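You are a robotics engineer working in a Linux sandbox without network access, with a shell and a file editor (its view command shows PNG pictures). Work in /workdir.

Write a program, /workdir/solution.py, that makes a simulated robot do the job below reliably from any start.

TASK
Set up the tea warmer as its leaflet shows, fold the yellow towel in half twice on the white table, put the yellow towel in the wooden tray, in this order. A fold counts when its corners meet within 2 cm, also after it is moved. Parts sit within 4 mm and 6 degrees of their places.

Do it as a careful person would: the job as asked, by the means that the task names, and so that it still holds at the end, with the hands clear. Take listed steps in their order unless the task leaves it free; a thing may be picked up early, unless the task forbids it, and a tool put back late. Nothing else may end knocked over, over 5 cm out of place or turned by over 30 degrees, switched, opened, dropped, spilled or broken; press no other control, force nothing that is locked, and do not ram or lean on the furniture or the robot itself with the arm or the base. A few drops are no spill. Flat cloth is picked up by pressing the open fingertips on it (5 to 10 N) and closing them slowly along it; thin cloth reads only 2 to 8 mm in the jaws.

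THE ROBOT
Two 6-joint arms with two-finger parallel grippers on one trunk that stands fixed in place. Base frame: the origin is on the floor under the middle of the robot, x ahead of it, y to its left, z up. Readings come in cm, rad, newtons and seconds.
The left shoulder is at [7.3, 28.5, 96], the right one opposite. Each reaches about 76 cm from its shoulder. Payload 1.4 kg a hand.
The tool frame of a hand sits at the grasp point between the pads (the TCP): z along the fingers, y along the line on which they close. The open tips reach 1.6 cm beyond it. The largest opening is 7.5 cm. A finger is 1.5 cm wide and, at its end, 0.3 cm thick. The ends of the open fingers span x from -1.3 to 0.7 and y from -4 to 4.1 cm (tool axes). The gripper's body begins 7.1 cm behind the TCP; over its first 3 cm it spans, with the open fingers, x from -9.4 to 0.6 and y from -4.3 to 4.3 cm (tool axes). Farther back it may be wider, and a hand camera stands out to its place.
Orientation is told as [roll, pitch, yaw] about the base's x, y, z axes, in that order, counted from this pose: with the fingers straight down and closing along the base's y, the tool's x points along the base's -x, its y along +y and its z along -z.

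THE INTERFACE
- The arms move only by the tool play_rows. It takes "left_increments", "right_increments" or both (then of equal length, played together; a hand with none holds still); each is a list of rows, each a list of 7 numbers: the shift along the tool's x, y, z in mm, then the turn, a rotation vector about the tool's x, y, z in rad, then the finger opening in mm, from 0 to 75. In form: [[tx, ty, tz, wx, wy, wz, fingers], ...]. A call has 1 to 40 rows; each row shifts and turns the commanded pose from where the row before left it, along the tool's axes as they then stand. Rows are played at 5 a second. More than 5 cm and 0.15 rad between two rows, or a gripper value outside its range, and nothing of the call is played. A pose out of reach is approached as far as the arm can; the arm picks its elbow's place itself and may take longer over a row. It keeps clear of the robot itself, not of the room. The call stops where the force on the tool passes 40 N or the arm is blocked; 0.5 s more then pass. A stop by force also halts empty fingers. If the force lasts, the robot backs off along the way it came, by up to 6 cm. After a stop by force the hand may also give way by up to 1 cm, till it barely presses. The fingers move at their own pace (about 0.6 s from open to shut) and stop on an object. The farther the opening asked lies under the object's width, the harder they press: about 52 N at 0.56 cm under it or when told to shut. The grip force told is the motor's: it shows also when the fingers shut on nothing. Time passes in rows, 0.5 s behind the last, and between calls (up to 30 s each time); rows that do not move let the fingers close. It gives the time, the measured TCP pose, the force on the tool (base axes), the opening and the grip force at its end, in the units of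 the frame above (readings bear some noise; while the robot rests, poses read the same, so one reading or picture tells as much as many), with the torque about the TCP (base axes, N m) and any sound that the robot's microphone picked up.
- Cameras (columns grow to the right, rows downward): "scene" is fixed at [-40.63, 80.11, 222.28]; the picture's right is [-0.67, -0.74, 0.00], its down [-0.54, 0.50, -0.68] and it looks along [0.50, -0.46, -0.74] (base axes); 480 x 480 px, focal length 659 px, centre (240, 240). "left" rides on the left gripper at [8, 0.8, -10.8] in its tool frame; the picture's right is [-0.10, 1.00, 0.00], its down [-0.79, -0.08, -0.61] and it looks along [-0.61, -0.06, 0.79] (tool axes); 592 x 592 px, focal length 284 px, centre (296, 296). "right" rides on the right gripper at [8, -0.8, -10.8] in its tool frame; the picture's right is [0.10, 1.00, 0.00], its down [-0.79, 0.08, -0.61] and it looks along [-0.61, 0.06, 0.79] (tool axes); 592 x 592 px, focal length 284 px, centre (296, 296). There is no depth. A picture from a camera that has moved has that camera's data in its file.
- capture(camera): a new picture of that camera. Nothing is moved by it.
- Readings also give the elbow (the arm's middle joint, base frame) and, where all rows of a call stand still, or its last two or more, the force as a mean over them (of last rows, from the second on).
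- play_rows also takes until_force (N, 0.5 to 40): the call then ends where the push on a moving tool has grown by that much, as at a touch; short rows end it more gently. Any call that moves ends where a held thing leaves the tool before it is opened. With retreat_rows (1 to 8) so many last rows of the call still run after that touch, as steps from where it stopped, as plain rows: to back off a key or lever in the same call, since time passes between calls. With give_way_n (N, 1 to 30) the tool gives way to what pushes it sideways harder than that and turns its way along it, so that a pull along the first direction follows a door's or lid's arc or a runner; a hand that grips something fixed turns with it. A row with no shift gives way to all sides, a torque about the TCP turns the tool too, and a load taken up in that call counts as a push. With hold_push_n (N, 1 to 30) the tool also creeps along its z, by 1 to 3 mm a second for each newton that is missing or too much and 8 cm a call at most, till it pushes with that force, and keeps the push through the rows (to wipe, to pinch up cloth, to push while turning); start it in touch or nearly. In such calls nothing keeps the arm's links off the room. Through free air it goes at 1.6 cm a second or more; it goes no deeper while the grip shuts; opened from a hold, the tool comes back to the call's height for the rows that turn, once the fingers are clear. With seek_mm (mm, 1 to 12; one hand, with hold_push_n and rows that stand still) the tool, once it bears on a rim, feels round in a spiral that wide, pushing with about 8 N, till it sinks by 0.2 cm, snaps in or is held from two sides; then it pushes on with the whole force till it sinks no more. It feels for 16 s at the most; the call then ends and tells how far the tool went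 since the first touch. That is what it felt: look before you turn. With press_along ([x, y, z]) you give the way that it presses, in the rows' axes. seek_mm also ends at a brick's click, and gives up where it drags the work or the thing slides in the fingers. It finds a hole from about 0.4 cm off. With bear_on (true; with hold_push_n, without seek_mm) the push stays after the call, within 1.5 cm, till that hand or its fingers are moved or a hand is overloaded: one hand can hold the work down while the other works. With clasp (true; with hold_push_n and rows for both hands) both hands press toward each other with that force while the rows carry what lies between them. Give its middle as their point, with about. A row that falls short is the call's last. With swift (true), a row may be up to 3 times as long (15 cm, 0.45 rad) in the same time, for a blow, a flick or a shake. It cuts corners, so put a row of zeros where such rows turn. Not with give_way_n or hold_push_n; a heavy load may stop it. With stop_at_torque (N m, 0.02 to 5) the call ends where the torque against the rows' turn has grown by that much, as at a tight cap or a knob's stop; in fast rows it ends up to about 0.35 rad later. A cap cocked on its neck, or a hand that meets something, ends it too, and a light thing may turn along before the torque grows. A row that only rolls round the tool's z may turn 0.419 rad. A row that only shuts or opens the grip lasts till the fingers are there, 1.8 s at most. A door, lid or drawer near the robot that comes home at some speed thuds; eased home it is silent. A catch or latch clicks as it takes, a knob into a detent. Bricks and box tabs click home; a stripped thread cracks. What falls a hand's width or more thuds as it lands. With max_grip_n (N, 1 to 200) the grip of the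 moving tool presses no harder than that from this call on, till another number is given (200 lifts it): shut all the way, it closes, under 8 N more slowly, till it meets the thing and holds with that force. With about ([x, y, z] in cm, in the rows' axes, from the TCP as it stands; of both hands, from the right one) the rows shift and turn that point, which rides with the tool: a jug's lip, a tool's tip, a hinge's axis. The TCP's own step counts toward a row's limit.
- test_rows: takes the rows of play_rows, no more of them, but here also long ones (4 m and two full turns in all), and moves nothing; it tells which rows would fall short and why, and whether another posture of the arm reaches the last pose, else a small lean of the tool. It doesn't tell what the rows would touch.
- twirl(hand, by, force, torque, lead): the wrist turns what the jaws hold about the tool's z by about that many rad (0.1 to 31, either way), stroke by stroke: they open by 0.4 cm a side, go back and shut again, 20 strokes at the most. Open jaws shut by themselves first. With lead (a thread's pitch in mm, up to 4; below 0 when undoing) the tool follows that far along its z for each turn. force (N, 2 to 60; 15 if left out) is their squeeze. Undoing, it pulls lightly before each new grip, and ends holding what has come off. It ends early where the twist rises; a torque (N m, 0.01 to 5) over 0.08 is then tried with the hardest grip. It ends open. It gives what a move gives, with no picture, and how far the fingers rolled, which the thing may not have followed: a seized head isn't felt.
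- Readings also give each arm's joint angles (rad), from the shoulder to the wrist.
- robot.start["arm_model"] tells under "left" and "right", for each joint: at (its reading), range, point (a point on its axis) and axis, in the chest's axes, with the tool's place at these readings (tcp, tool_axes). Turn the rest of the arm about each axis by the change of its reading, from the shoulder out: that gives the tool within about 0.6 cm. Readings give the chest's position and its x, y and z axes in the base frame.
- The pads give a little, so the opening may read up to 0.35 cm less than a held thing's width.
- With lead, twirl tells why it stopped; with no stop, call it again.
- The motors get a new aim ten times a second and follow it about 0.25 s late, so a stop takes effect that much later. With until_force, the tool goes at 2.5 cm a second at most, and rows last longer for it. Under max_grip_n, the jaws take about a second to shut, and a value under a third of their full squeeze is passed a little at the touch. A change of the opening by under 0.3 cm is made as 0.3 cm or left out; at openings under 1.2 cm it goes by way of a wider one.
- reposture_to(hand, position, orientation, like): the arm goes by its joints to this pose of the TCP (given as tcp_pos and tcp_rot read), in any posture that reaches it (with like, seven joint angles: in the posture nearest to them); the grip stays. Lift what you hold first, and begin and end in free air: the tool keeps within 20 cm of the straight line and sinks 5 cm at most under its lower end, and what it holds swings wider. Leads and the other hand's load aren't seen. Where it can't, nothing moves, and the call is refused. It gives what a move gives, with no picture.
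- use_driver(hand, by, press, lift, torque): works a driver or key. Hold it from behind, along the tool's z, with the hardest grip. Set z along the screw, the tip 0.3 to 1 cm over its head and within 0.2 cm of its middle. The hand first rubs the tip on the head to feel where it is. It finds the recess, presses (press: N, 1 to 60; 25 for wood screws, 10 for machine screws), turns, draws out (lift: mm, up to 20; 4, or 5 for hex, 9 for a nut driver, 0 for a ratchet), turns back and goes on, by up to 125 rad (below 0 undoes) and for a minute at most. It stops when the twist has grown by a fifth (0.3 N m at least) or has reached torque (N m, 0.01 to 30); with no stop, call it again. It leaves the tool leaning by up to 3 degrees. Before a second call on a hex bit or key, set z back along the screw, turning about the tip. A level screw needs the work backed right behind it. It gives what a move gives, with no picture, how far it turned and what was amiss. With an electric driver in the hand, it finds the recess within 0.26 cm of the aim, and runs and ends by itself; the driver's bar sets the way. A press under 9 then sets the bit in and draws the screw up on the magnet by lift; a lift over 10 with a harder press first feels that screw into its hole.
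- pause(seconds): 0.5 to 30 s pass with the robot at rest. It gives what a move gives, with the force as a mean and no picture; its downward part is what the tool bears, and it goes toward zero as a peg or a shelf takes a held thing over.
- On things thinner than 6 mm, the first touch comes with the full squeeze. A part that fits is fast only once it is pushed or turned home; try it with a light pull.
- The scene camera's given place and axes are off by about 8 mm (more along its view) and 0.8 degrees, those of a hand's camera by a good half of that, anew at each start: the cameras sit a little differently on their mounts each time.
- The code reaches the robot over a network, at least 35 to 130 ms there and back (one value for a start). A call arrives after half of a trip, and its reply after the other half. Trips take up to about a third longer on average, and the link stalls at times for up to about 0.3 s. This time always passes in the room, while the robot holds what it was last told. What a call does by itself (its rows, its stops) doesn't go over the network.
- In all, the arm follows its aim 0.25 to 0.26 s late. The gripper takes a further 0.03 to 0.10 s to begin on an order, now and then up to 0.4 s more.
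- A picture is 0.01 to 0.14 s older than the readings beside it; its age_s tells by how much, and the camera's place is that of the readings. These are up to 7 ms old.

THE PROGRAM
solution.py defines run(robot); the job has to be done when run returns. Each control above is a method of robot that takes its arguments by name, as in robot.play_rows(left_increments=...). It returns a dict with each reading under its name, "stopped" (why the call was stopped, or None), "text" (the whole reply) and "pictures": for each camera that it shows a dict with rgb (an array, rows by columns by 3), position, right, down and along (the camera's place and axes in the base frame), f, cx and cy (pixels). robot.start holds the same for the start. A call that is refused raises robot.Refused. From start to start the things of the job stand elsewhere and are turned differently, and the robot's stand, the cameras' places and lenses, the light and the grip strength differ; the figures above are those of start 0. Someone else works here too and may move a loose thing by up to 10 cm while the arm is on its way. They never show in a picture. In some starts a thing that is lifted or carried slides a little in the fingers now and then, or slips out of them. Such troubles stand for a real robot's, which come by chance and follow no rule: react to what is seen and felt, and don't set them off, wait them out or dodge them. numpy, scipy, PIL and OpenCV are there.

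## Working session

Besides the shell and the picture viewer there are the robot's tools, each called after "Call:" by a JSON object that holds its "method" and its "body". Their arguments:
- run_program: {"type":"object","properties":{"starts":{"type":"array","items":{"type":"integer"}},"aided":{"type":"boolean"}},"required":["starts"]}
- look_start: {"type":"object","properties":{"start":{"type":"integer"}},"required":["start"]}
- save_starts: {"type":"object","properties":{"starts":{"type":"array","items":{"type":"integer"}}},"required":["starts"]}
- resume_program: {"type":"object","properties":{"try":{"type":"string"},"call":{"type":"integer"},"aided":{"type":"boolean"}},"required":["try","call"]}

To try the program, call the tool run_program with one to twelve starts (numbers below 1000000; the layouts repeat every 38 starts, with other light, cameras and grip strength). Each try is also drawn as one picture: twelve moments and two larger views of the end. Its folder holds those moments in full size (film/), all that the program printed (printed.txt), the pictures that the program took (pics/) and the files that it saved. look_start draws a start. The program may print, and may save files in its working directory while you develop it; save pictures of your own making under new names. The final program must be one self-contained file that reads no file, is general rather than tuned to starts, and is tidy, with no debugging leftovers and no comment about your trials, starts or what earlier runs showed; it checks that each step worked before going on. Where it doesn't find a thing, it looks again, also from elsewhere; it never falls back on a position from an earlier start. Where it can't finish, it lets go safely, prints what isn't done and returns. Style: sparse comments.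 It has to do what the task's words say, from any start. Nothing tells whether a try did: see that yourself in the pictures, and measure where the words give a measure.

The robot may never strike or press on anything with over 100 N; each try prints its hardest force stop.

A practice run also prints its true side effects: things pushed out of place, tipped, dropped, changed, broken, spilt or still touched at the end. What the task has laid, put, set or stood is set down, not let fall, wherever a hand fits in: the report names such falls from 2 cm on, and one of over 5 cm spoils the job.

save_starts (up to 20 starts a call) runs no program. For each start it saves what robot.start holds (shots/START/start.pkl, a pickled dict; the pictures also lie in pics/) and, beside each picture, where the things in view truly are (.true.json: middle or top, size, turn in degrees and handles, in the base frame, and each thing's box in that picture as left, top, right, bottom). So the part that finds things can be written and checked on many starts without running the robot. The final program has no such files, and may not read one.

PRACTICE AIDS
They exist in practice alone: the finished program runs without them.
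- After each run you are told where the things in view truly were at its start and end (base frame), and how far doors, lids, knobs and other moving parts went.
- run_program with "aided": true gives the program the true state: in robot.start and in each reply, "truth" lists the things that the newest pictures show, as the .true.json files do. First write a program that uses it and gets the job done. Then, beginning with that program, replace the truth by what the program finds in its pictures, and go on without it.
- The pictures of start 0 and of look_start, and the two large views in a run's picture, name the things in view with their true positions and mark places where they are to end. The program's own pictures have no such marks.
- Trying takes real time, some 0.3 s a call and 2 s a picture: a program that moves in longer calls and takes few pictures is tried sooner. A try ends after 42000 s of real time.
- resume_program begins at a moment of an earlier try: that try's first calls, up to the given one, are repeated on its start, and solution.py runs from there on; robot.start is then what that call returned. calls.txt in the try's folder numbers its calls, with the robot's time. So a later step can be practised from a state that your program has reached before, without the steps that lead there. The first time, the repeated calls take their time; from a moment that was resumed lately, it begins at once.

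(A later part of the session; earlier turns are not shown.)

```bash
cd /workdir && ls && wc -l src/*.py && cat src/g_towel.py
```

```text
__pycache__
dev
pics
runs
shots
solution.py
src
start0
tools
view
  231 src/a_core.py
  180 src/b_shapes.py
  421 src/c_vision.py
  142 src/d_motion.py
  318 src/e_tea.py
   99 src/f_cloth.py
  488 src/g_towel.py
 1879 total


# ---------------------------------------------------------------- the towel

TOWEL_SEARCH_POSES = [(42, 28, 101, 0, 20), (44, 16, 98, -25, 25), (38, 2, 98, -30, 15), (38, 34, 96, 25, 15),
                      (48, 40, 98, 10, 30), (30, 20, 100, 0, 0)]
PRESS = 9
WIDE, NARROW = 4.8, 2.4  # the stroke of the jaws that pushes up a ridge


def tip_pose(tip, *angles):
    return aim(tip - aim(0, *angles)[:3, :3] @ FINGERTIP, *angles)


def sidelong(tip, yaw, lean, roll, opening=0.0):
    """Pose of a hand that is rolled toward its left, by the tip of the lower finger."""
    R = Rot.from_euler('yxz', [-lean, -roll, yaw], degrees=True).as_matrix() @ DOWNWARD
    return pose(tip - R @ (FINGERTIP + [0, opening and opening / 2 + 0.15, 0]), R)


def tip_of(arm):
    return apply(arm.pose, FINGERTIP)


def on_table(p, height=0.0):
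    return np.r_[p[:2], TABLE + height]


def bearing_of(v):
    return np.degrees(np.arctan2(v[1], v[0]))


def leftward(v):
    return v[::-1] * [-1, 1]


def ordered(corners):
    return corners[[np.argmax(corners @ way) for way in ((-1, 1), (-1, -1), (1, -1), (1, 1))]]


class Sheet:
    """The towel as it was surveyed, and where it lies now."""

    def __init__(self, plan, corners, height):
        self.plan, self.height = plan, height
        self.origin = self.middle = corners.mean(0)
        self.outline, self.angle = corners - self.origin, 0.0

    def place(self, offsets):
        return self.middle + turned(offsets, self.angle)

    def follow(self, plan):
        patch = grid(*np.ptp(self.outline, axis=0)[:, None] * [-0.5, 0.5] + [-4, 4], 0.7)
        middle, angle, likeness = self.plan.match(plan, self.origin, patch, self.middle, self.angle, BY_OUTLINE)
        log('RESULT located', middle.round(1), round(angle, 1), round(likeness, 2))
        if likeness > 0.75:
            self.middle, self.angle = middle, angle
        return likeness > 0.75

    def spot(self, plan, offset, guess, bearing):
        """Where the check pattern shows that point of the sheet to be."""
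        patch = turned(grid((-3, 7), (-9, 9), 0.4), bearing)
        point, angle, likeness = self.plan.match(plan, self.origin + offset, patch, guess, self.angle, BY_PATTERN)
        log('   match', point - guess, round(angle - self.angle, 1), round(likeness, 2))
        return point


class Towel:
    def __init__(self, worker):
        self.worker, self.world, self.tray = worker, worker.world, worker.things['tray']
        self.left, self.right = worker.arms
        self.corners = self.sheet = None
        self.brink = MAP_ORIGIN[0]  # nearer than this, cloth may hang over the table's edge
        self.roll = {arm: 0.0 for arm in worker.arms}

    # -- seeing

    def plan(self, arm, view, height):
        hiding = [thing for thing in self.world.known() if thing.colour != 'white']
        plan = Plan(view, self.world.rendering(view, arm, hiding)[1] == 0, TABLE + height, self.brink)
        debug_plan(self, plan)
        return plan

    def see(self, arm, height=0.15):
        view = self.worker.look(arm)
        if arm is self.left and (self.tray.pose is None or self.tray in view.lost and view.sizes[self.tray] > 60):
            self.world.find(view, arm, self.tray, (25, 0), (78, 68))
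        return self.plan(arm, view, height)

    def find(self):
        arm, largest_area = self.left, 0
        for distance, yaw in ((42, -45), (34, -20)):
            self.worker.travel(arm, self.worker.viewpoint(arm, self.worker.things['warmer'].pose[:3, 3] + 7 * UP, distance, yaw))
            self.worker.look(arm)
        for count, (x, y, z, yaw, lean) in enumerate(TOWEL_SEARCH_POSES):
            if count >= 4 and self.tray.pose is not None and self.corners is not None:
                return
            self.worker.travel(arm, aim((x, y, z), yaw, lean))
            plan = self.see(arm)
            arm.opening = 0.0
            if plan.cloth.sum() > max(largest_area, 3000):
                self.corners, largest_area = plan.box(), plan.cloth.sum()
        if self.tray.pose is None or self.corners is None:
            raise Failed('cannot find the ' + ('tray' if self.tray.pose is None else 'towel'))

    def survey(self, height=0.15, tries=3):
        """Measures the towel's outline from above."""
        arm = self.left
        arm.opening = 0.0
        for yaw in (0, -20, 20)[:tries]:
            self.worker.travel(arm, self.worker.overview(arm, np.insert(self.corners, 2, TABLE, axis=1), yaw))
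            plan = self.see(arm, height)
            if plan.cloth.sum() < 3000:
                self.find()
                continue
            self.corners = plan.box()
            corners = [plan.corner(self.corners, i) for i in range(4)]
            if all(corner is not None for corner in corners):
                self.corners = np.array(corners)
                debug_corners(self, 'survey')
                return plan
        debug_corners(self, 'rough')
        return plan

    def locate(self, arm):
        sheet, arm.opening = self.sheet, 0.0
        for distance, yaw in ((32, -45), (38, -20), (38, -70)):
            self.worker.travel(arm, self.worker.viewpoint(arm, on_table(sheet.middle + [2, 0]), distance, yaw * arm.sign))
            if sheet.follow(self.see(arm, sheet.height)):
                return
        raise Failed('lost sight of the towel')

    # -- handling

    def lean_for(self, arm, point, yaw, least=0):
        """The least lean with which the fingertips get there."""
        leans = np.arange(least, 41, 4)
        room = arm.room([tip_pose(on_table(point, 1), yaw, lean) for lean in leans])
        return leans[np.argmax(np.r_[room[:-1], 1] > 0.08)]

    def hand_at(self, arm, point, height, yaw, least=0):
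        return arm.within_reach([tip_pose(on_table(point, height), yaw, self.lean_for(arm, point, yaw, least))], FINGERTIP)[0]

    def press(self, arm, at, force=PRESS):
        worker, options = self.worker, dict(hold_push_n=force, press_along=(-at[2, :3]).tolist())
        worker.move(arm, raised(at, 2.2), 2.5)
        worker.settle(arm, raised(at, 0.9), 0.15, 0.4, 3)
        worker.jaws(arm, *[arm.opening] * 10, **options)
        slopes = [arm.pose[2, 1]]
        for _ in range(2):  # the push rolls the soft wrist, and one fingertip would not bear
            slope = arm.pose[2, 1] - np.radians(self.roll[arm])
            if abs(slope) > 0.004:
                level = nudged(arm.reading @ pose(FINGERTIP), np.r_[0, 0, 0, np.cross(UP, arm.pose[:3, 1]) * slope]) @ pose(-FINGERTIP)
                worker.play({arm: rows_between(arm.reading, [level] * 2, [arm.opening] * 2, [2, 3])}, **options)
                slopes.append(arm.pose[2, 1])
        log('   press', arm.side, self.worker.robot.n, (tip_of(arm) - apply(at, FINGERTIP)).round(1), 'slope', np.degrees(slopes).round(1), arm.force[2])

    def ease(self, arms, height=0.2):
        """The arms are soft: this takes the push off till the fingertips are just clear."""
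        clear = {arm: arm.pose[2, 3] + height for arm in arms}
        for _ in range(10):
            low = [arm for arm in arms if arm.pose[2, 3] < clear[arm]]
            if not low:
                return
            self.worker.follow({arm: [raised(arm.pose, max(0.35, arm.force[2] / 4 - 1))] for arm in low}, 1.0)

    def slide_jaws(self, arms, opening, pace=3, drift=np.zeros(3)):
        """Sets the jaws slowly, while the hand shifts by the drift for each cm that they close."""
        for _ in range(3):
            count, rows = max(int(pace * max(abs(arm.width - opening) for arm in arms)), 1), {}
            for arm in arms:
                arm.opening, widths = opening, np.r_[np.linspace(arm.width, opening, count + 1), [opening] * 3]
                steps = np.outer(-np.diff(widths), drift @ arm.pose[:3, :3])
                rows[arm] = (10 * np.c_[steps, 0 * steps, widths[1:]]).tolist()
            if not self.worker.play(rows, max_grip_n=200):
                return

    def carry(self, paths, speed):
        stopped = self.worker.follow({arm: arm.within_reach(path, FINGERTIP) for arm, path in paths.items()}, speed)
        for arm in paths:
            debug_picture(self, arm)
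        debug_hang(self, list(paths), stopped)

    def slide(self, arm, goal, angle, near=2.0, straight=7.0):
        """Slides and turns the towel on the table under the fingertips."""
        worker, sheet = self.worker, self.sheet
        for _ in range(6):
            if norm(goal - sheet.middle) < near and abs(angle - sheet.angle) < straight:
                return
            shift, swing = goal - sheet.middle, np.clip(1.1 * (angle - sheet.angle), -60, 60)
            point, arm.opening = sheet.middle + shift * (0.8 if abs(swing) < 10 else 0), 7.0
            yaw = arm.bearing(point) - swing / 2
            lean = max(self.lean_for(arm, point, yaw), self.lean_for(arm, point + shift, yaw + swing))
            start = self.hand_at(arm, point, sheet.height, yaw, lean)
            worker.travel(arm, raised(start, 4))
            self.press(arm, start, 4 + abs(swing) / 16)
            tip, move = arm.pose @ pose(FINGERTIP), np.r_[shift * 1.1, 0, 0, 0, np.radians(swing)]
            worker.follow({arm: arm.within_reach([nudged(tip, move * s) @ pose(-FINGERTIP) for s in (0.25, 0.5, 0.75, 1)], FINGERTIP)}, 1.0)
            debug_picture(self, arm)
            worker.lift(arm, 6)
            sheet.middle, sheet.angle = sheet.middle + shift, sheet.angle + swing * 0.72
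            self.locate(arm)
            result(self, 'slid %d' % swing)

    def lay(self, grips, way, length, end, floors, trail=1.2, stretch=0.0, tilt=35):
        """Trails the hanging cloth down that way, so that the hands' middle ends at that place."""
        axis, starts = np.cross(UP, np.r_[way, 0]), {arm: T @ pose(FINGERTIP) for arm, T in grips.items()}
        here = np.mean([T[:2, 3] for T in starts.values()], axis=0)

        def hand(arm, share, height):
            shift = end - way * trail * length * (1 - share) - here + stretch * unit(starts[arm][:2, 3] - here)
            return nudged(starts[arm], np.r_[shift, height + floors[arm] * share, axis * np.radians(tilt * share)]) @ pose(-FINGERTIP)

        self.carry({arm: [shifted(hand(arm, 0, length + 5.5), np.r_[-3 * way, 0])] for arm in grips}, 1.8)
        angles = np.radians((0, 20, 40, 55, 70, 90))
        self.carry({arm: [hand(arm, np.sin(a), 1.0 + (length - 0.5) * np.cos(a)) for a in angles] for arm in grips}, 1.0)

    def let_go(self, arms, forward, sweep=2.5, opening=3.0):
        """Opens the fingers and brushes the ridge over as they leave."""
        self.slide_jaws(arms, opening, 1)
        steps = np.c_[np.outer((sweep - 1, sweep, sweep + 1), forward), (0.3, 1.3, 5.0)]
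        self.carry({arm: [shifted(arm.pose, step) for step in steps] for arm in arms}, 1.0)

    def press_on(self, arm, offset, bearing, bias):
        """Presses the open fingertips on either side of a point of the sheet."""
        sheet, arm.opening = self.sheet, WIDE
        self.worker.travel(arm, self.hand_at(arm, sheet.place(offset), 9, bearing + sheet.angle))
        plan = self.see(arm, sheet.height)
        sheet.follow(plan)
        point = sheet.spot(plan, offset, sheet.place(offset), bearing)
        self.worker.move(arm, self.hand_at(arm, point, 3, bearing + sheet.angle))
        point = sheet.spot(self.glance(arm)[0], offset, point, bearing)
        self.press(arm, self.hand_at(arm, point + bias, sheet.height, bearing + sheet.angle))
        return point

    def glance(self, arm):
        return self.plan(arm, self.worker.picture(arm), self.sheet.height), tip_of(arm)[:2]

    def lopsided(self, arm, before, point):
        """How much more cloth has come in since an earlier glance under the finger along the tool's y than under the other."""
        plan, tip = self.glance(arm)
        amounts = []
        for outward in np.outer((1, -1), unit(arm.pose[:2, 1])):
            place = before.match(plan, point, turned(grid((3.5, 10), (-4, 4), 0.3), bearing_of(outward)), tip, 0, BY_PATTERN)[0]
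            amounts.append((tip - place) @ outward)
        log('RESULT fed', arm.side, round(self.roll[arm], 1), np.array(amounts))
        return amounts[0] - amounts[1]

    def seat(self, arm, offset, bearing):
        """Presses on the sheet, till the place is right and a short stroke of the jaws shows that both fingertips bear."""
        gain, last, bias = 1.0, 0.0, np.zeros(2)
        for _ in range(8):
            point = self.press_on(arm, offset, bearing, bias)
            plan, tip = self.glance(arm)
            miss = self.sheet.spot(plan, offset, point, bearing) - tip
            log('RESULT miss', arm.side, miss, bias)
            if abs(miss @ arm.pose[:2, 1]) > 0.45:
                bias = np.clip(bias + 0.7 * miss, -1, 1)
            else:
                self.slide_jaws([arm], WIDE - 0.9)
                slip = np.clip(self.lopsided(arm, plan, tip) / 0.9, -1, 1)
                if abs(slip) < 0.4:
                    return plan, tip
                self.slide_jaws([arm], WIDE)
                gain *= 0.6 if slip * last < 0 else 1
                self.roll[arm], last = self.roll[arm] + gain * slip, slip
            self.worker.lift(arm, 6)
        raise Failed('cannot get a hold on the towel')

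    def gather(self, offsets, bearing):
        """Pushes up a ridge between two points of the sheet, and grips it at both."""
        arms = list(offsets)
        for _ in range(3):
            before = {arm: self.seat(arm, offsets[arm], bearing - 90 * arm.sign) for arm in arms}
            self.slide_jaws(arms, NARROW)
            slips = {arm: self.lopsided(arm, *before[arm]) for arm in arms}
            if max(map(abs, slips.values())) < 0.7:
                self.ease(arms, 0.7)
                self.slide_jaws(arms, 0.0)
                log('RESULT held', [arm.width for arm in arms])
                return
            self.slide_jaws(arms, WIDE)
            for arm in arms:
                self.roll[arm] += 0.3 * slips[arm]
                self.worker.lift(arm, 6)
        raise Failed('cannot gather the towel')

    def rim(self, x):
        """The point of the inner edge of the tray's right wall at that x, and the way into the tray."""
        inward = heading(wrap(yaw_of(self.tray.pose), 180) + 90)[:2]
        point = self.tray.pose[:2, 3] - 9.9 * inward
        return point - leftward(inward) * (x - point[0]) / inward[1], inward

    def first_fold(self, inset=2.0, jut=2.8):
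        """Both hands gather a ridge across the middle, lift it and lay the hanging towel down toward the robot."""
        worker, arms = self.worker, self.worker.arms
        sheet = self.sheet = Sheet(self.survey(), self.corners, 0.15)
        self.brink, C = self.corners[:2, 0].min() - 4, sheet.outline
        side, half = (C[0] + C[3]) / 2, norm(C[3] + C[2] - C[1] - C[0]) / 4
        skew = -0.2 * leftward(unit(side))  # the towel is not quite square: this shares the misfit between length and width
        offsets, bearing = {arm: arm.sign * (side - inset * unit(side) + skew) for arm in arms}, bearing_of(side) - 90
        point, inward = self.rim(sheet.middle[0])
        aside = np.clip(((point - sheet.middle) @ inward - norm(side) - 1.2) / 2, 0, 1)  # away from the dish
        for pull in np.arange(0, 9.5, 0.5):
            goal = sheet.middle + [-pull, aside]
            poses = [self.hand_at(arm, goal + offsets[arm], z, bearing - 90 * arm.sign) for arm in arms for z in (0, 5)]
            if self.world.clearance(poses, 5.0).min() > 1.3 and min(-T[2, 2] for T in poses) > 0.88:
                break
        self.slide(self.left, goal, 0)
        self.gather(offsets, bearing)
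        crease = max(self.brink + 5, self.tray.pose[0, 3] - 16)
        point, left = self.rim(crease + half / 2)
        forward, tips = -leftward(left), [tip_of(arm) for arm in arms]
        end = point + left * (jut - norm(side)) - forward * (half / 2 - 2)
        square = upright(np.mean(tips, axis=0), bearing_of(left) - bearing_of(tips[0] - tips[1])) @ pose(-np.mean(tips, axis=0))
        grips = {arm: square @ arm.pose for arm in arms}
        self.carry({arm: [raised(arm.pose, z) for z in (0.6 * half, half + 3)] for arm in arms}, 1.8)
        self.lay(grips, -forward, half - 2, end, {self.left: 2.5, self.right: 0}, stretch=0.4)
        self.let_go(arms, -forward, 1.5, 2.0)
        self.corners = end + np.array([(0, 1), (0, -1), (1, -1), (1, 1)]) * [half, norm(side)] @ np.array([forward, left]) - 2 * forward
        worker.park(self.right)

    def strip(self):
        """The once folded towel's corners, taken from the part that lies flat."""
        plan = self.survey(0.4, 1)
        point, inward = self.rim(self.corners[:, 0].mean())
        plan.cloth &= (map_points(np.moveaxis(np.indices(MAP_SHAPE), 0, -1)) - point) @ inward < -9
        C = plan.box()
        left = unit(C[0] + C[3] - C[1] - C[2])
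        C[[0, 3]] += np.outer((point - C[[0, 3]]) @ inward / (left @ inward), left)
        log('   strip', C.ravel().round(1), truth_of(self)[0][:, :2].ravel())
        return C

    def tab(self, corner):
        """Looks down on the end that juts over the tray's rim: the x of its open corner, and how far it juts."""
        arm = self.left
        point, inward = self.rim(corner - 1.5)
        self.worker.travel(arm, self.hand_at(arm, point - 3.5 * inward, 7, bearing_of(inward) - 180))
        view = self.worker.look(arm, self.tray)
        (point, inward), along, across = self.rim(corner), np.arange(-12, 5, 0.1), np.arange(0, 5, 0.1)
        places = point - along[:, None, None] * leftward(inward) + across[:, None] * inward
        u = view.project(np.insert(places, 2, TABLE + 2.3, axis=-1))[0]
        r, g, b = cv2.split(cv2.remap(view.image, (u - 0.5).astype(np.float32), None, cv2.INTER_LINEAR))
        cloth = r - g - 0.55 * ((r + g) / 2 - b) < 0.025 * (r + g + b)
        cv2.imwrite('tab.png', np.uint8(cloth) * 255)
        juts = 0.1 * cloth.sum(1)
        end = along[np.argmax(np.r_[((juts < 0.5) & (along > -5))[:-1], True])]
        jut = np.median(juts[abs(along - end + 7) < 1.2])
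        log('RESULT tab', round(corner + end, 1), round(jut, 1), 'true', truth_of(self)[0][[0, 3], 0], (truth_of(self)[0][[0, 3], :2] - point) @ inward, truth_of(self)[0][[0, 3], 2] - 74)
        return corner + end, jut

    def scoop(self, x, jut, lean, opening=3.6):
        """Slips one finger under the end that lies on the tray's rim, and grips both layers. Gives the depth of the grip."""
        worker, arm = self.worker, self.left

        def hand(u, z):
            point, inward = self.rim(x)
            return sidelong(on_table(point + u * inward, z), bearing_of(inward) - 90, lean, 50, opening)

        arm.opening, stop = opening, np.clip(jut - 1.6, 0.7, 1.4)
        worker.travel(arm, hand(jut + 4, 7))
        worker.look(arm, self.tray)
        worker.move(arm, hand(jut + 1.5, 3))
        worker.settle(arm, hand(jut + 1.5, 0.75), 0.2, 0.15)
        worker.follow({arm: [hand(stop, 0.75), hand(stop, 2.3), hand(stop - 0.7, 2.8)]}, 0.5)
        debug_picture(self, arm)
        self.slide_jaws([arm], 0.0, 2)
        log('RESULT scooped', arm.width, round(jut - stop + 1.85, 1), (truth_of(self)[0][[0, 3]] - tip_of(arm)).ravel().round(1))
        return jut - stop + 1.85

    def overhang(self, arm, forward, hold, guess):
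        """How far beyond the fingertips the held flap will end, by its stripes right under the camera."""
        sheet, (plan, tip) = self.sheet, (self.see(arm, 1.3), tip_of(arm)[:2])
        C, back = sheet.outline, (tip - apply(arm.pose, arm.mount[:3, 3])[:2]) @ forward
        left = unit(C[0] + C[3])
        point, angle = C[0] + hold * unit(C[3] - C[0]) - (back + guess) * left, bearing_of(forward) - bearing_of(left)
        place, turn_, likeness = sheet.plan.match(plan, sheet.origin + point, grid((-2, 5), (-3.5, 3.5), 0.25), tip - back * forward, angle, BY_PATTERN)
        beyond = (place + turned(C[0] - point, angle) - tip) @ forward
        log('RESULT overhang', round(guess, 1), round(beyond, 2), (place - tip + back * forward).round(2), round(turn_ - angle), round(likeness, 2), 'back', round(back, 1))
        return beyond if likeness > 0.4 else guess

    def second_fold(self, hold=7.8, h=9, lag=45, extra=1.4, land=1.5, sweep=4.5, aside=-1.3, stroke=1.6, stroke2=2.3):
        """The left hand takes the end off the rim and carries it over to the other end."""
        worker, arm, C = self.worker, self.left, self.strip()
        corner, jut = self.tab(C[3, 0] - 1)
        corner = (corner + C[3, 0]) / 2 if abs(corner - C[3, 0]) < 2 else C[3, 0]  # it may lie tucked under
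        forward, across = unit(C[1] + C[2] - C[0] - C[3]), unit(C[1] - C[2])
        yaw, lean, rolls = bearing_of(forward) + 90, 20, np.arange(15, 32, 4)
        room = arm.room([sidelong(on_table(C[2] + hold * across - 3 * forward, 3), yaw, lean, roll) for roll in rolls])
        roll = rolls[np.argmax(np.r_[room[:-1], 1] > 0.15)]

        def hand(point, ahead, z, roll=lag):
            return sidelong(on_table(point + ahead * forward, z), yaw, lean, roll)

        flap = self.scoop(corner - hold, jut, lean) + extra
        start = tip_of(arm)[:2]
        self.carry({arm: [hand(start, *step) for step in ((0, 6), (2, h - 1), (6, h), (16, h - 1))]}, 1.5)
        seen = self.see(arm, 0.4).corner(C, 2, 6.0)
        log('RESULT far corner', roll, C[2] - truth_of(self)[0][2, :2], seen is not None and seen - truth_of(self)[0][2, :2])
        end = (C[2] if seen is None else seen) + (hold + aside) * across
        self.carry({arm: [hand(end, -flap - 5, 4.5), hand(end, -flap - 1.8, 2.3)]}, 1.0)
        flap = self.overhang(arm, forward, hold + aside, flap)
        goal = end - forward * (flap - 0.1)
        self.carry({arm: [hand(goal, -0.2, 2.3)]}, 0.5)
        self.carry({arm: [hand(goal, 0, 2.1, roll), hand(goal, 0, land, roll)]}, 1.0)
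        tip = tip_of(arm)
        self.let_go([arm], forward, sweep)
        log('RESULT landed', (tip - on_table(goal)).round(1), (truth_of(self)[0] - tip)[:, :2].ravel().round(1))
        result(self, 'released')
        arm.opening, edge = 0.0, end - (hold + aside - 2) * across
        self.carry({arm: [hand(edge, ahead, z, 32) for ahead, z in ((-1, 7), (-8, 6), (-7, stroke + 0.3), (0.5, stroke), (1.5, 6))]}, 1.2)
        result(self, 'stroked')
        edge = edge + across * (norm(C[1] - C[2]) - 6)
        self.carry({arm: [hand(edge, ahead, z, 32) for ahead, z in ((-10, 6), (-10, stroke2 + 0.8), (-6, stroke2 + 0.1), (0, stroke2), (1.5, 6))]}, 1.2)
        C[[0, 3]] = (C[[0, 3]] + C[[1, 2]]) / 2
        self.corners = C

    def turn_round(self, push=3):
        """Turns the folded towel's first crease toward the tray: drawn by that side, the layers stay together."""
        plan = self.survey(0.8, 1)
        sheet = self.sheet = Sheet(plan, self.corners, 0.8)
        C, (point, inward) = self.corners, self.rim(sheet.middle[0])
        arm = min(self.worker.arms, key=lambda arm: norm(sheet.middle - arm.points[0, :2]) - 2 * arm.sign)
        log('RESULT turning', arm.side, sheet.middle, C.ravel().round(1))
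        if arm is self.right:
            self.worker.park(self.left)
        goal = sheet.middle + [np.clip(self.tray.pose[0, 3] - sheet.middle[0], -push, push), 0]
        self.slide(arm, goal, wrap(bearing_of(inward) - bearing_of(C[0] + C[1] - C[2] - C[3])), 5, 12)
        self.corners = ordered(sheet.place(sheet.outline))
        if arm is self.right:
            self.worker.park(arm)

    def take(self, inside, roll, opening=3.6):
        """Slips one finger along the table under the folded towel's left side, and grips all its layers."""
        worker, arm, C = self.worker, self.left, self.corners
        out, point = unit(C[0] + C[3] - C[1] - C[2]), (C[0] + C[3]) / 2
        arm.opening, yaw = 0.0, bearing_of(out) - 90
        worker.travel(arm, worker.viewpoint(arm, on_table(point - 2 * out), 22, yaw - 90))
        beyond = self.see(arm, 0.8).edge(point, out)
        if beyond is None:
            return False
        point, arm.opening = point + out * beyond, opening

        def hand(ahead, z):
            return arm.within_reach([sidelong(on_table(point + out * ahead, z), yaw, 15, roll, opening)], FINGERTIP)[0]

        worker.travel(arm, hand(2, 5))
        worker.move(arm, hand(1.2, 2))
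        worker.settle(arm, hand(1.2, 0.6), 0.2, 0.3, 2)
        push, T = dict(hold_push_n=2, press_along=(-arm.pose[2, :3]).tolist()), arm.pose
        worker.jaws(arm, *[opening] * 6, **push)
        log('RESULT touched', round(beyond, 1), (arm.pose - T)[:3, 3], arm.force)
        worker.move(arm, shifted(arm.pose, np.r_[-out * (1.2 + inside), 0]), 0.5, **push)
        log('RESULT under', (arm.pose - T)[:3, 3], arm.force)
        debug_picture(self, arm)
        self.ease([arm])
        self.slide_jaws([arm], 0.0, 2)
        log('RESULT taken', arm.width); result(self, 'taken')
        if arm.width > 0.15:
            return True
        worker.jaws(arm, opening, opening)
        worker.move(arm, hand(2, 5))
        return False

    def into_tray(self, roll=58, inside=1.2, high=5.5, final=15.5):
        """Draws the folded towel over the rim."""
        arm, lean = self.left, 15
        for deeper in (0, 0.5, 1.0):
            if self.take(inside + deeper, roll):
                break
            self.survey(0.8)
        else:
            raise Failed('cannot get a hold on the folded towel')
        middle = self.tray.pose[0, 3]
        rim, inward = self.rim(np.clip(tip_of(arm)[0], middle - 1, middle + 1))

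        def over(u, z, roll):
            return sidelong(on_table(rim + u * inward, z), bearing_of(inward) - 90, lean, roll)

        self.carry({arm: [raised(arm.pose, 1), over(-7, 3, roll), over(-2, high, roll), over(8, high, roll)]}, 1.2)
        result(self, 'on rim')
        self.carry({arm: [over(final + 0.8, high - 0.5, roll)]}, 1.2)
        result(self, 'inside')
        self.carry({arm: [over(final + 0.2, 3, 25), over(final, 1.8, 20)]}, 1.0)
        self.slide_jaws([arm], 1.6, 1)
        self.carry({arm: [shifted(arm.pose, np.r_[inward * u, z]) for u, z in ((1, 1.5), (3.5, 3.5), (5, 8))]}, 1.0)
        log('RESULT tail', ((truth_of(self)[0][:, :2] - rim) @ inward).round(1), truth_of(self)[0][:, 2] - 74)
        self.corners = self.tray.pose[:2, 3] + turned(np.array([(-9, 8), (-9, -8), (9, -8), (9, 8)]), bearing_of(inward) - 90)
```

```bash
cd /workdir && cat src/f_cloth.py && cat dev/x13.py && cat tools/res.sh && cat dev/lab.py
```

```text
# ---------------------------------------------------------------- seeing the towel

MAP_ORIGIN, MAP_STEP, MAP_SHAPE = np.array([15.0, -45.0]), 0.15, (440, 720)
BY_OUTLINE = (('cloth', 1.0, 6.0), ('cloth', 0.25, 1.5))
BY_PATTERN = (('yellow', 0.2, 2.0), ('yellow', 0.05, 0.5))


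def map_points(cells):
    return MAP_ORIGIN + np.asarray(cells) * MAP_STEP


def turned(points, degrees):
    return points @ turn(UP * np.radians(degrees))[:2, :2].T


def disc(radius):
    size = 2 * int(radius / MAP_STEP) + 1
    return cv2.getStructuringElement(cv2.MORPH_ELLIPSE, (size, size))


def morph(mask, operation, radius):
    return cv2.morphologyEx(mask.astype(np.uint8), operation, disc(radius)) > 0


def largest(mask):
    labels = ndimage.label(mask)[0]
    return mask & (labels == np.argmax(np.bincount(labels.ravel(), mask.ravel())))


class Plan:
    """A picture laid on a level plane, rows along x and columns along y, with the towel marked."""

    def __init__(self, view, free, z, brink):
        u, depth = view.project(np.insert(map_points(np.moveaxis(np.indices(MAP_SHAPE), 0, -1)), 2, z, axis=-1))
        self.seen = (depth > 1) & lookup(free, u, False)
        self.image = cv2.GaussianBlur(cv2.remap(view.image, (u - 0.5).astype(np.float32), None, cv2.INTER_LINEAR), (0, 0), 0.8)
        r, g, b = cv2.split(self.image)
        level = (r + g + b) / 3
        self.seen &= level > 0.2
        self.seen[:int((brink - MAP_ORIGIN[0]) / MAP_STEP)] = False
        yellow, red = (np.where(self.seen, v / (level + 0.05), 1).astype(np.float32) for v in ((r + g) / 2 - b, r - g))
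        yellow, red = (v - cv2.erode(cv2.blur(v, (5, 5)), disc(2.2)) for v in (yellow, red))
        other = morph(self.seen & ((red > 0.55 * yellow + 0.08) | (g - r > 0.12 * level)), cv2.MORPH_OPEN, 0.2)
        yellow *= self.seen & ~morph(other, cv2.MORPH_DILATE, 0.4)
        crossings = morph(yellow > 0.36, cv2.MORPH_OPEN, 0.2)
        near = largest(morph(crossings, cv2.MORPH_DILATE, 2.2))
        stripes = morph(near & (yellow > 0.13), cv2.MORPH_OPEN, 0.2)
        self.cloth = largest(morph(morph(stripes, cv2.MORPH_CLOSE, 0.3), cv2.MORPH_CLOSE, 2.5))
        self.yellow = yellow

    def at(self, mask, points):
        cells = np.round((points - MAP_ORIGIN) / MAP_STEP).astype(int)
        return mask[tuple(np.moveaxis(np.clip(cells, 0, np.array(MAP_SHAPE) - 1), -1, 0))]

    def edge(self, point, outward, half=2.0, span=7.0):
        """How far outward of the point the cloth ends; None where that is hidden."""
        steps = np.arange(-span, span, 0.1)
        lines = point + np.arange(-half, half + 0.1, 0.25)[:, None, None] * outward[::-1] * [1, -1] + steps[:, None] * outward
        cloth, seen = self.at(self.cloth, lines), self.at(self.seen, lines)
        last = len(steps) - 1 - cloth[:, ::-1].argmax(1)
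        ends = [steps[j] for i, j in enumerate(last) if j < len(steps) - 6 and seen[i, max(j - 3, 0):j + 6].all()]
        return np.percentile(ends, 70) + 0.05 if len(ends) > 4 else None

    def box(self):
        """Near left, near right, far right and far left corner of the rectangle round the cloth."""
        box = cv2.boxPoints(cv2.minAreaRect(map_points(np.argwhere(self.cloth)).astype(np.float32)))
        return box[[np.argmax(box @ way) for way in ((-1, 1), (-1, -1), (1, -1), (1, 1))]].astype(float)

    def corner(self, corners, i, span=4.0):
        """Corner i of a rough outline as the picture shows it; None where it is hidden."""
        point, axes = corners[i], unit(corners[i] - corners[[i - 1, i - 3]])
        for _ in range(2):
            beyond = [self.edge(point - 2.6 * other, outward, 2.0, span) for outward, other in (axes, axes[::-1])]
            if None in beyond:
                return None
            point = point + beyond @ axes
        return point

    def match(self, other, point, patch, guess, angle, stages):
        """Finds a patch round the point in another plan: the point's place there, the turn and the likeness."""
        patch = patch[self.at(self.seen, point + patch)]
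        for layer, step, swing in stages:
            pattern, best = self.at(getattr(self, layer), point + patch), 0.0
            shifts = guess + step * np.array(list(product(range(-7, 8), repeat=2)))
            for trial in angle + swing * np.arange(-3, 4):
                points = shifts[:, None] + turned(patch, trial)
                seen = other.at(other.seen, points)
                count = seen.sum(1, keepdims=True)
                a, b = (seen * (v - (seen * v).sum(1, keepdims=True) / (count + 1e-9)) for v in (pattern, other.at(getattr(other, layer), points)))
                likeness = (a * b).sum(1) / (norm(a, axis=1) * norm(b, axis=1) + 1e-9) * (count[:, 0] > 0.2 * len(patch))
                if likeness.max() > best:
                    guess, angle, best = shifts[likeness.argmax()], trial, likeness.max()
        return guess, angle, best


def grid(xs, ys, step):
    return np.array(list(product(np.arange(*xs, step), np.arange(*ys, step))))
VAR = {}
def run(robot):
    robot = Rec(robot)
    try:
        if 'STATE' in globals():
            w = load_state(robot, STATE); pretend(w); t = Towel(w); t.corners = w.corners; v = V
            unkeep(t, w)
        else:
            v = VAR.get(which(robot), VAR.get('all', ({}, {}, {}))); w = quick_start(robot); t = Towel(w); t.find(); w.corners = t.corners; save_state(w)
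        if any(v): log('RESULT variant', v)
        def keep(name): w.corners = t.corners; w.keep = t.brink, pack_sheet(t.sheet); save_state(w, name)
        if v[0] is not None:
            t.first_fold(**v[0]); debug_picture(t, t.left); result(t, 'fold1'); keep('state1.pkl')
        if v[1] is not None:
            t.second_fold(**v[1]); debug_picture(t, t.left); result(t, 'fold2'); keep('state2.pkl')
        if v[2] is not None:
            t.turn_round(); result(t, 'turned'); keep('state3.pkl'); t.into_tray(**v[2]); w.travel(t.left, w.overview(t.left, np.insert(t.corners, 2, TABLE, axis=1))); t.see(t.left, 1.2); result(t, 'end')
    except Exception:
        log(traceback.format_exc()); print(traceback.format_exc()[-100:])
#!/bin/sh
# res.sh [run number] [pattern to drop]
cd /workdir; n=${1:-$(ls runs | tail -1 | cut -c1-3)}
for d in runs/${n}_*; do echo "== $d"; grep -E "^RESULT|Error|Failed|STATE" $d/dev.txt | grep -vE "${2:-located|fed|STATE}" | sed 's/^RESULT //; s/  */ /g; s/\[ /[/g; s/ \]/]/g' | cut -c1-170; done
STARTS={0: [20.0, -52.1, 98.9, 27.4, -0.1, 96.8], 1: [30.7, -24.6, 103.2, 27.0, 4.5, 100.8], 2: [22.2, -50.5, 96.8, 26.5, 6.3, 96.8], 3: [29.6, -15.5, 99.3, 30.4, 13.8, 101.1], 4: [34.8, -18.7, 96.8, 30.6, 13.2, 96.8], 5: [21.8, -50.9, 96.7, 27.1, 3.4, 96.8], 6: [32.2, -36.0, 96.8, 27.1, -0.9, 96.8], 7: [20.0, -52.4, 96.8, 27.3, 1.1, 96.8], 8: [31.8, -30.9, 96.8, 26.8, 5.2, 96.8], 9: [31.4, -30.0, 96.8, 27.1, 3.3, 96.8], 10: [18.1, -53.7, 102.2, 27.3, 0.8, 96.9], 11: [24.9, -47.7, 96.7, 31.4, 11.3, 96.8], 12: [32.5, -28.5, 99.1, 27.3, 2.0, 96.9], 13: [24.2, -48.4, 96.7, 30.9, 12.2, 96.8], 14: [18.8, -53.0, 96.8, 27.3, 0.9, 96.8], 15: [23.8, -49.2, 96.6, 31.4, 11.3, 96.8], 16: [18.2, -53.0, 96.8, 27.2, 2.6, 96.8], 17: [31.0, -24.4, 101.9, 27.0, 4.1, 96.8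], 18: [18.8, -52.8, 96.7, 27.4, 1.2, 96.8], 19: [31.9, -28.8, 96.8, 27.2, 2.3, 96.8], 20: [31.2, -24.1, 96.8, 26.7, 5.0, 96.7], 21: [31.6, -39.7, 96.8, 26.9, -4.2, 96.8], 22: [33.1, -21.7, 96.8, 26.6, 5.9, 96.8], 23: [17.1, -53.5, 96.8, 27.2, -1.3, 96.9], 24: [33.7, -28.6, 96.8, 26.8, 5.2, 96.9], 25: [32.8, -21.9, 99.7, 26.5, 6.3, 100.6], 26: [18.6, -52.8, 96.8, 27.2, 2.5, 96.9], 27: [24.4, -48.7, 96.7, 31.6, 11.2, 96.8], 28: [30.5, -25.0, 102.6, 26.7, 5.9, 100.8], 29: [32.5, -30.9, 96.8, 27.3, 1.9, 99.1], 30: [30.8, -24.7, 96.8, 27.2, 2.8, 96.8], 31: [31.1, -24.2, 96.8, 32.1, 8.9, 96.8], 32: [34.5, -31.0, 96.8, 27.0, 4.5, 96.8], 33: [23.4, -49.0, 96.8, 31.9, 9.7, 96.8], 34: [26.0, -46.8, 101.0, 30.6, 13.7, 99.5], 35: [21.2, -51.0, 96.8, 27.2, 1.9, 96.9], 36: [31.9, -23.2, 103.0, 27.0, 4.2, 96.8], 37: [30.3, -25.2, 102.1, 26.6, 6.5, 96.8]}
def which(robot):
    p = np.r_[robot.start['right_tcp_pos'], robot.start['left_tcp_pos']]
    return min(STARTS, key=lambda s: norm(p - STARTS[s]))
def debug_picture(t, arm): t.worker.robot.capture(camera=arm.side)
def debug_plan(t, p):
    im = np.clip(p.image * 200, 0, 255).astype(np.uint8) * p.seen[..., None]
    im[p.cloth & ~morph(p.cloth, cv2.MORPH_ERODE, .15)] = (255, 0, 0)
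    cv2.imwrite(f'plan_{t.worker.robot.n:03d}.jpg', im[::-1, ::-1, ::-1])
def truth_of(t):
    r = t.worker.robot; T = r.truth.get('yellow towel', dict(own_corners=np.zeros((4, 3)), top_z=0)); return np.array(T['own_corners']), T
def debug_corners(t, tag):
    C, T = truth_of(t); log('TOWEL', tag, 'mine', t.corners.ravel().round(1), 'true', C.ravel().round(1), 'top', T['top_z'], 'open', T.get('lies_open'))
def result(t, tag):
    C, T = truth_of(t); d = lambda a, b: (C[a] - C[b]).round(1)
    log('RESULT', tag, '#', t.worker.robot.n, '0-3', d(0, 3), '1-2', d(1, 2)[:2], *(('flap', (C[0] + C[3] - C[1] - C[2])[:2].round(1) / 2, 'max', norm(C[:, None] - C, axis=2).max().round(1)) if tag != 'fold1' else ()), 'top', round(T['top_z'] - 74, 1))
def quick_start(robot):
    """Calibrates the right arm on the loose parts and pretends that the stack stands."""
    w = Worker(robot); w.picture(w.left); w.park(w.left); tea = TeaWarmer(w)
    for x, y, z, yaw, lean in SEARCH_POSES[:3] + [(42, -14, 98, 25, 20), (34, -8, 96, -15, 5)]:
        w.travel(w.right, aim((x, y, z), yaw, lean)); tea.look()
    w.park(w.right); pretend(w); return w
def pretend(w):
    real = w.world.clearance; th = w.things
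    def clearance(*a, **k):
        keep = th['teapot'].pose, th['lid'].pose; c = th['warmer'].pose[:3, 3]
        th['teapot'].pose, th['lid'].pose = upright(c + 5.38 * UP, -135), pose(c + 13.6 * UP)
        r = real(*a, **k); th['teapot'].pose, th['lid'].pose = keep; return r
    w.world.clearance = clearance
def debug_hang(t, arms, stopped):
    m = np.mean([tip_of(a) for a in arms], axis=0)
    log('   hang', t.worker.robot.n, (m - [0, 0, 74]).round(1), [a.width for a in arms], stopped or '', (truth_of(t)[0] - on_table(m)).ravel().round(1))
def pack_sheet(s):
    if s is None: return None
    d = dict(s.__dict__); p = d.pop('plan'); d['_plan'] = dict(seen=p.seen, cloth=p.cloth, yellow=np.uint8(np.clip(p.yellow * morph(p.cloth, cv2.MORPH_DILATE, 1) * 40, 0, 255))); return d
def unkeep(t, w):
    if w.keep: t.brink = w.keep[0]
    if w.keep and len(w.keep) > 1 and w.keep[1]:
        d = dict(w.keep[1]); p = Plan.__new__(Plan); p.__dict__.update(d.pop('_plan')); p.yellow = p.yellow / 40.; t.sheet = Sheet.__new__(Sheet); t.sheet.__dict__.update(d, plan=p)
```

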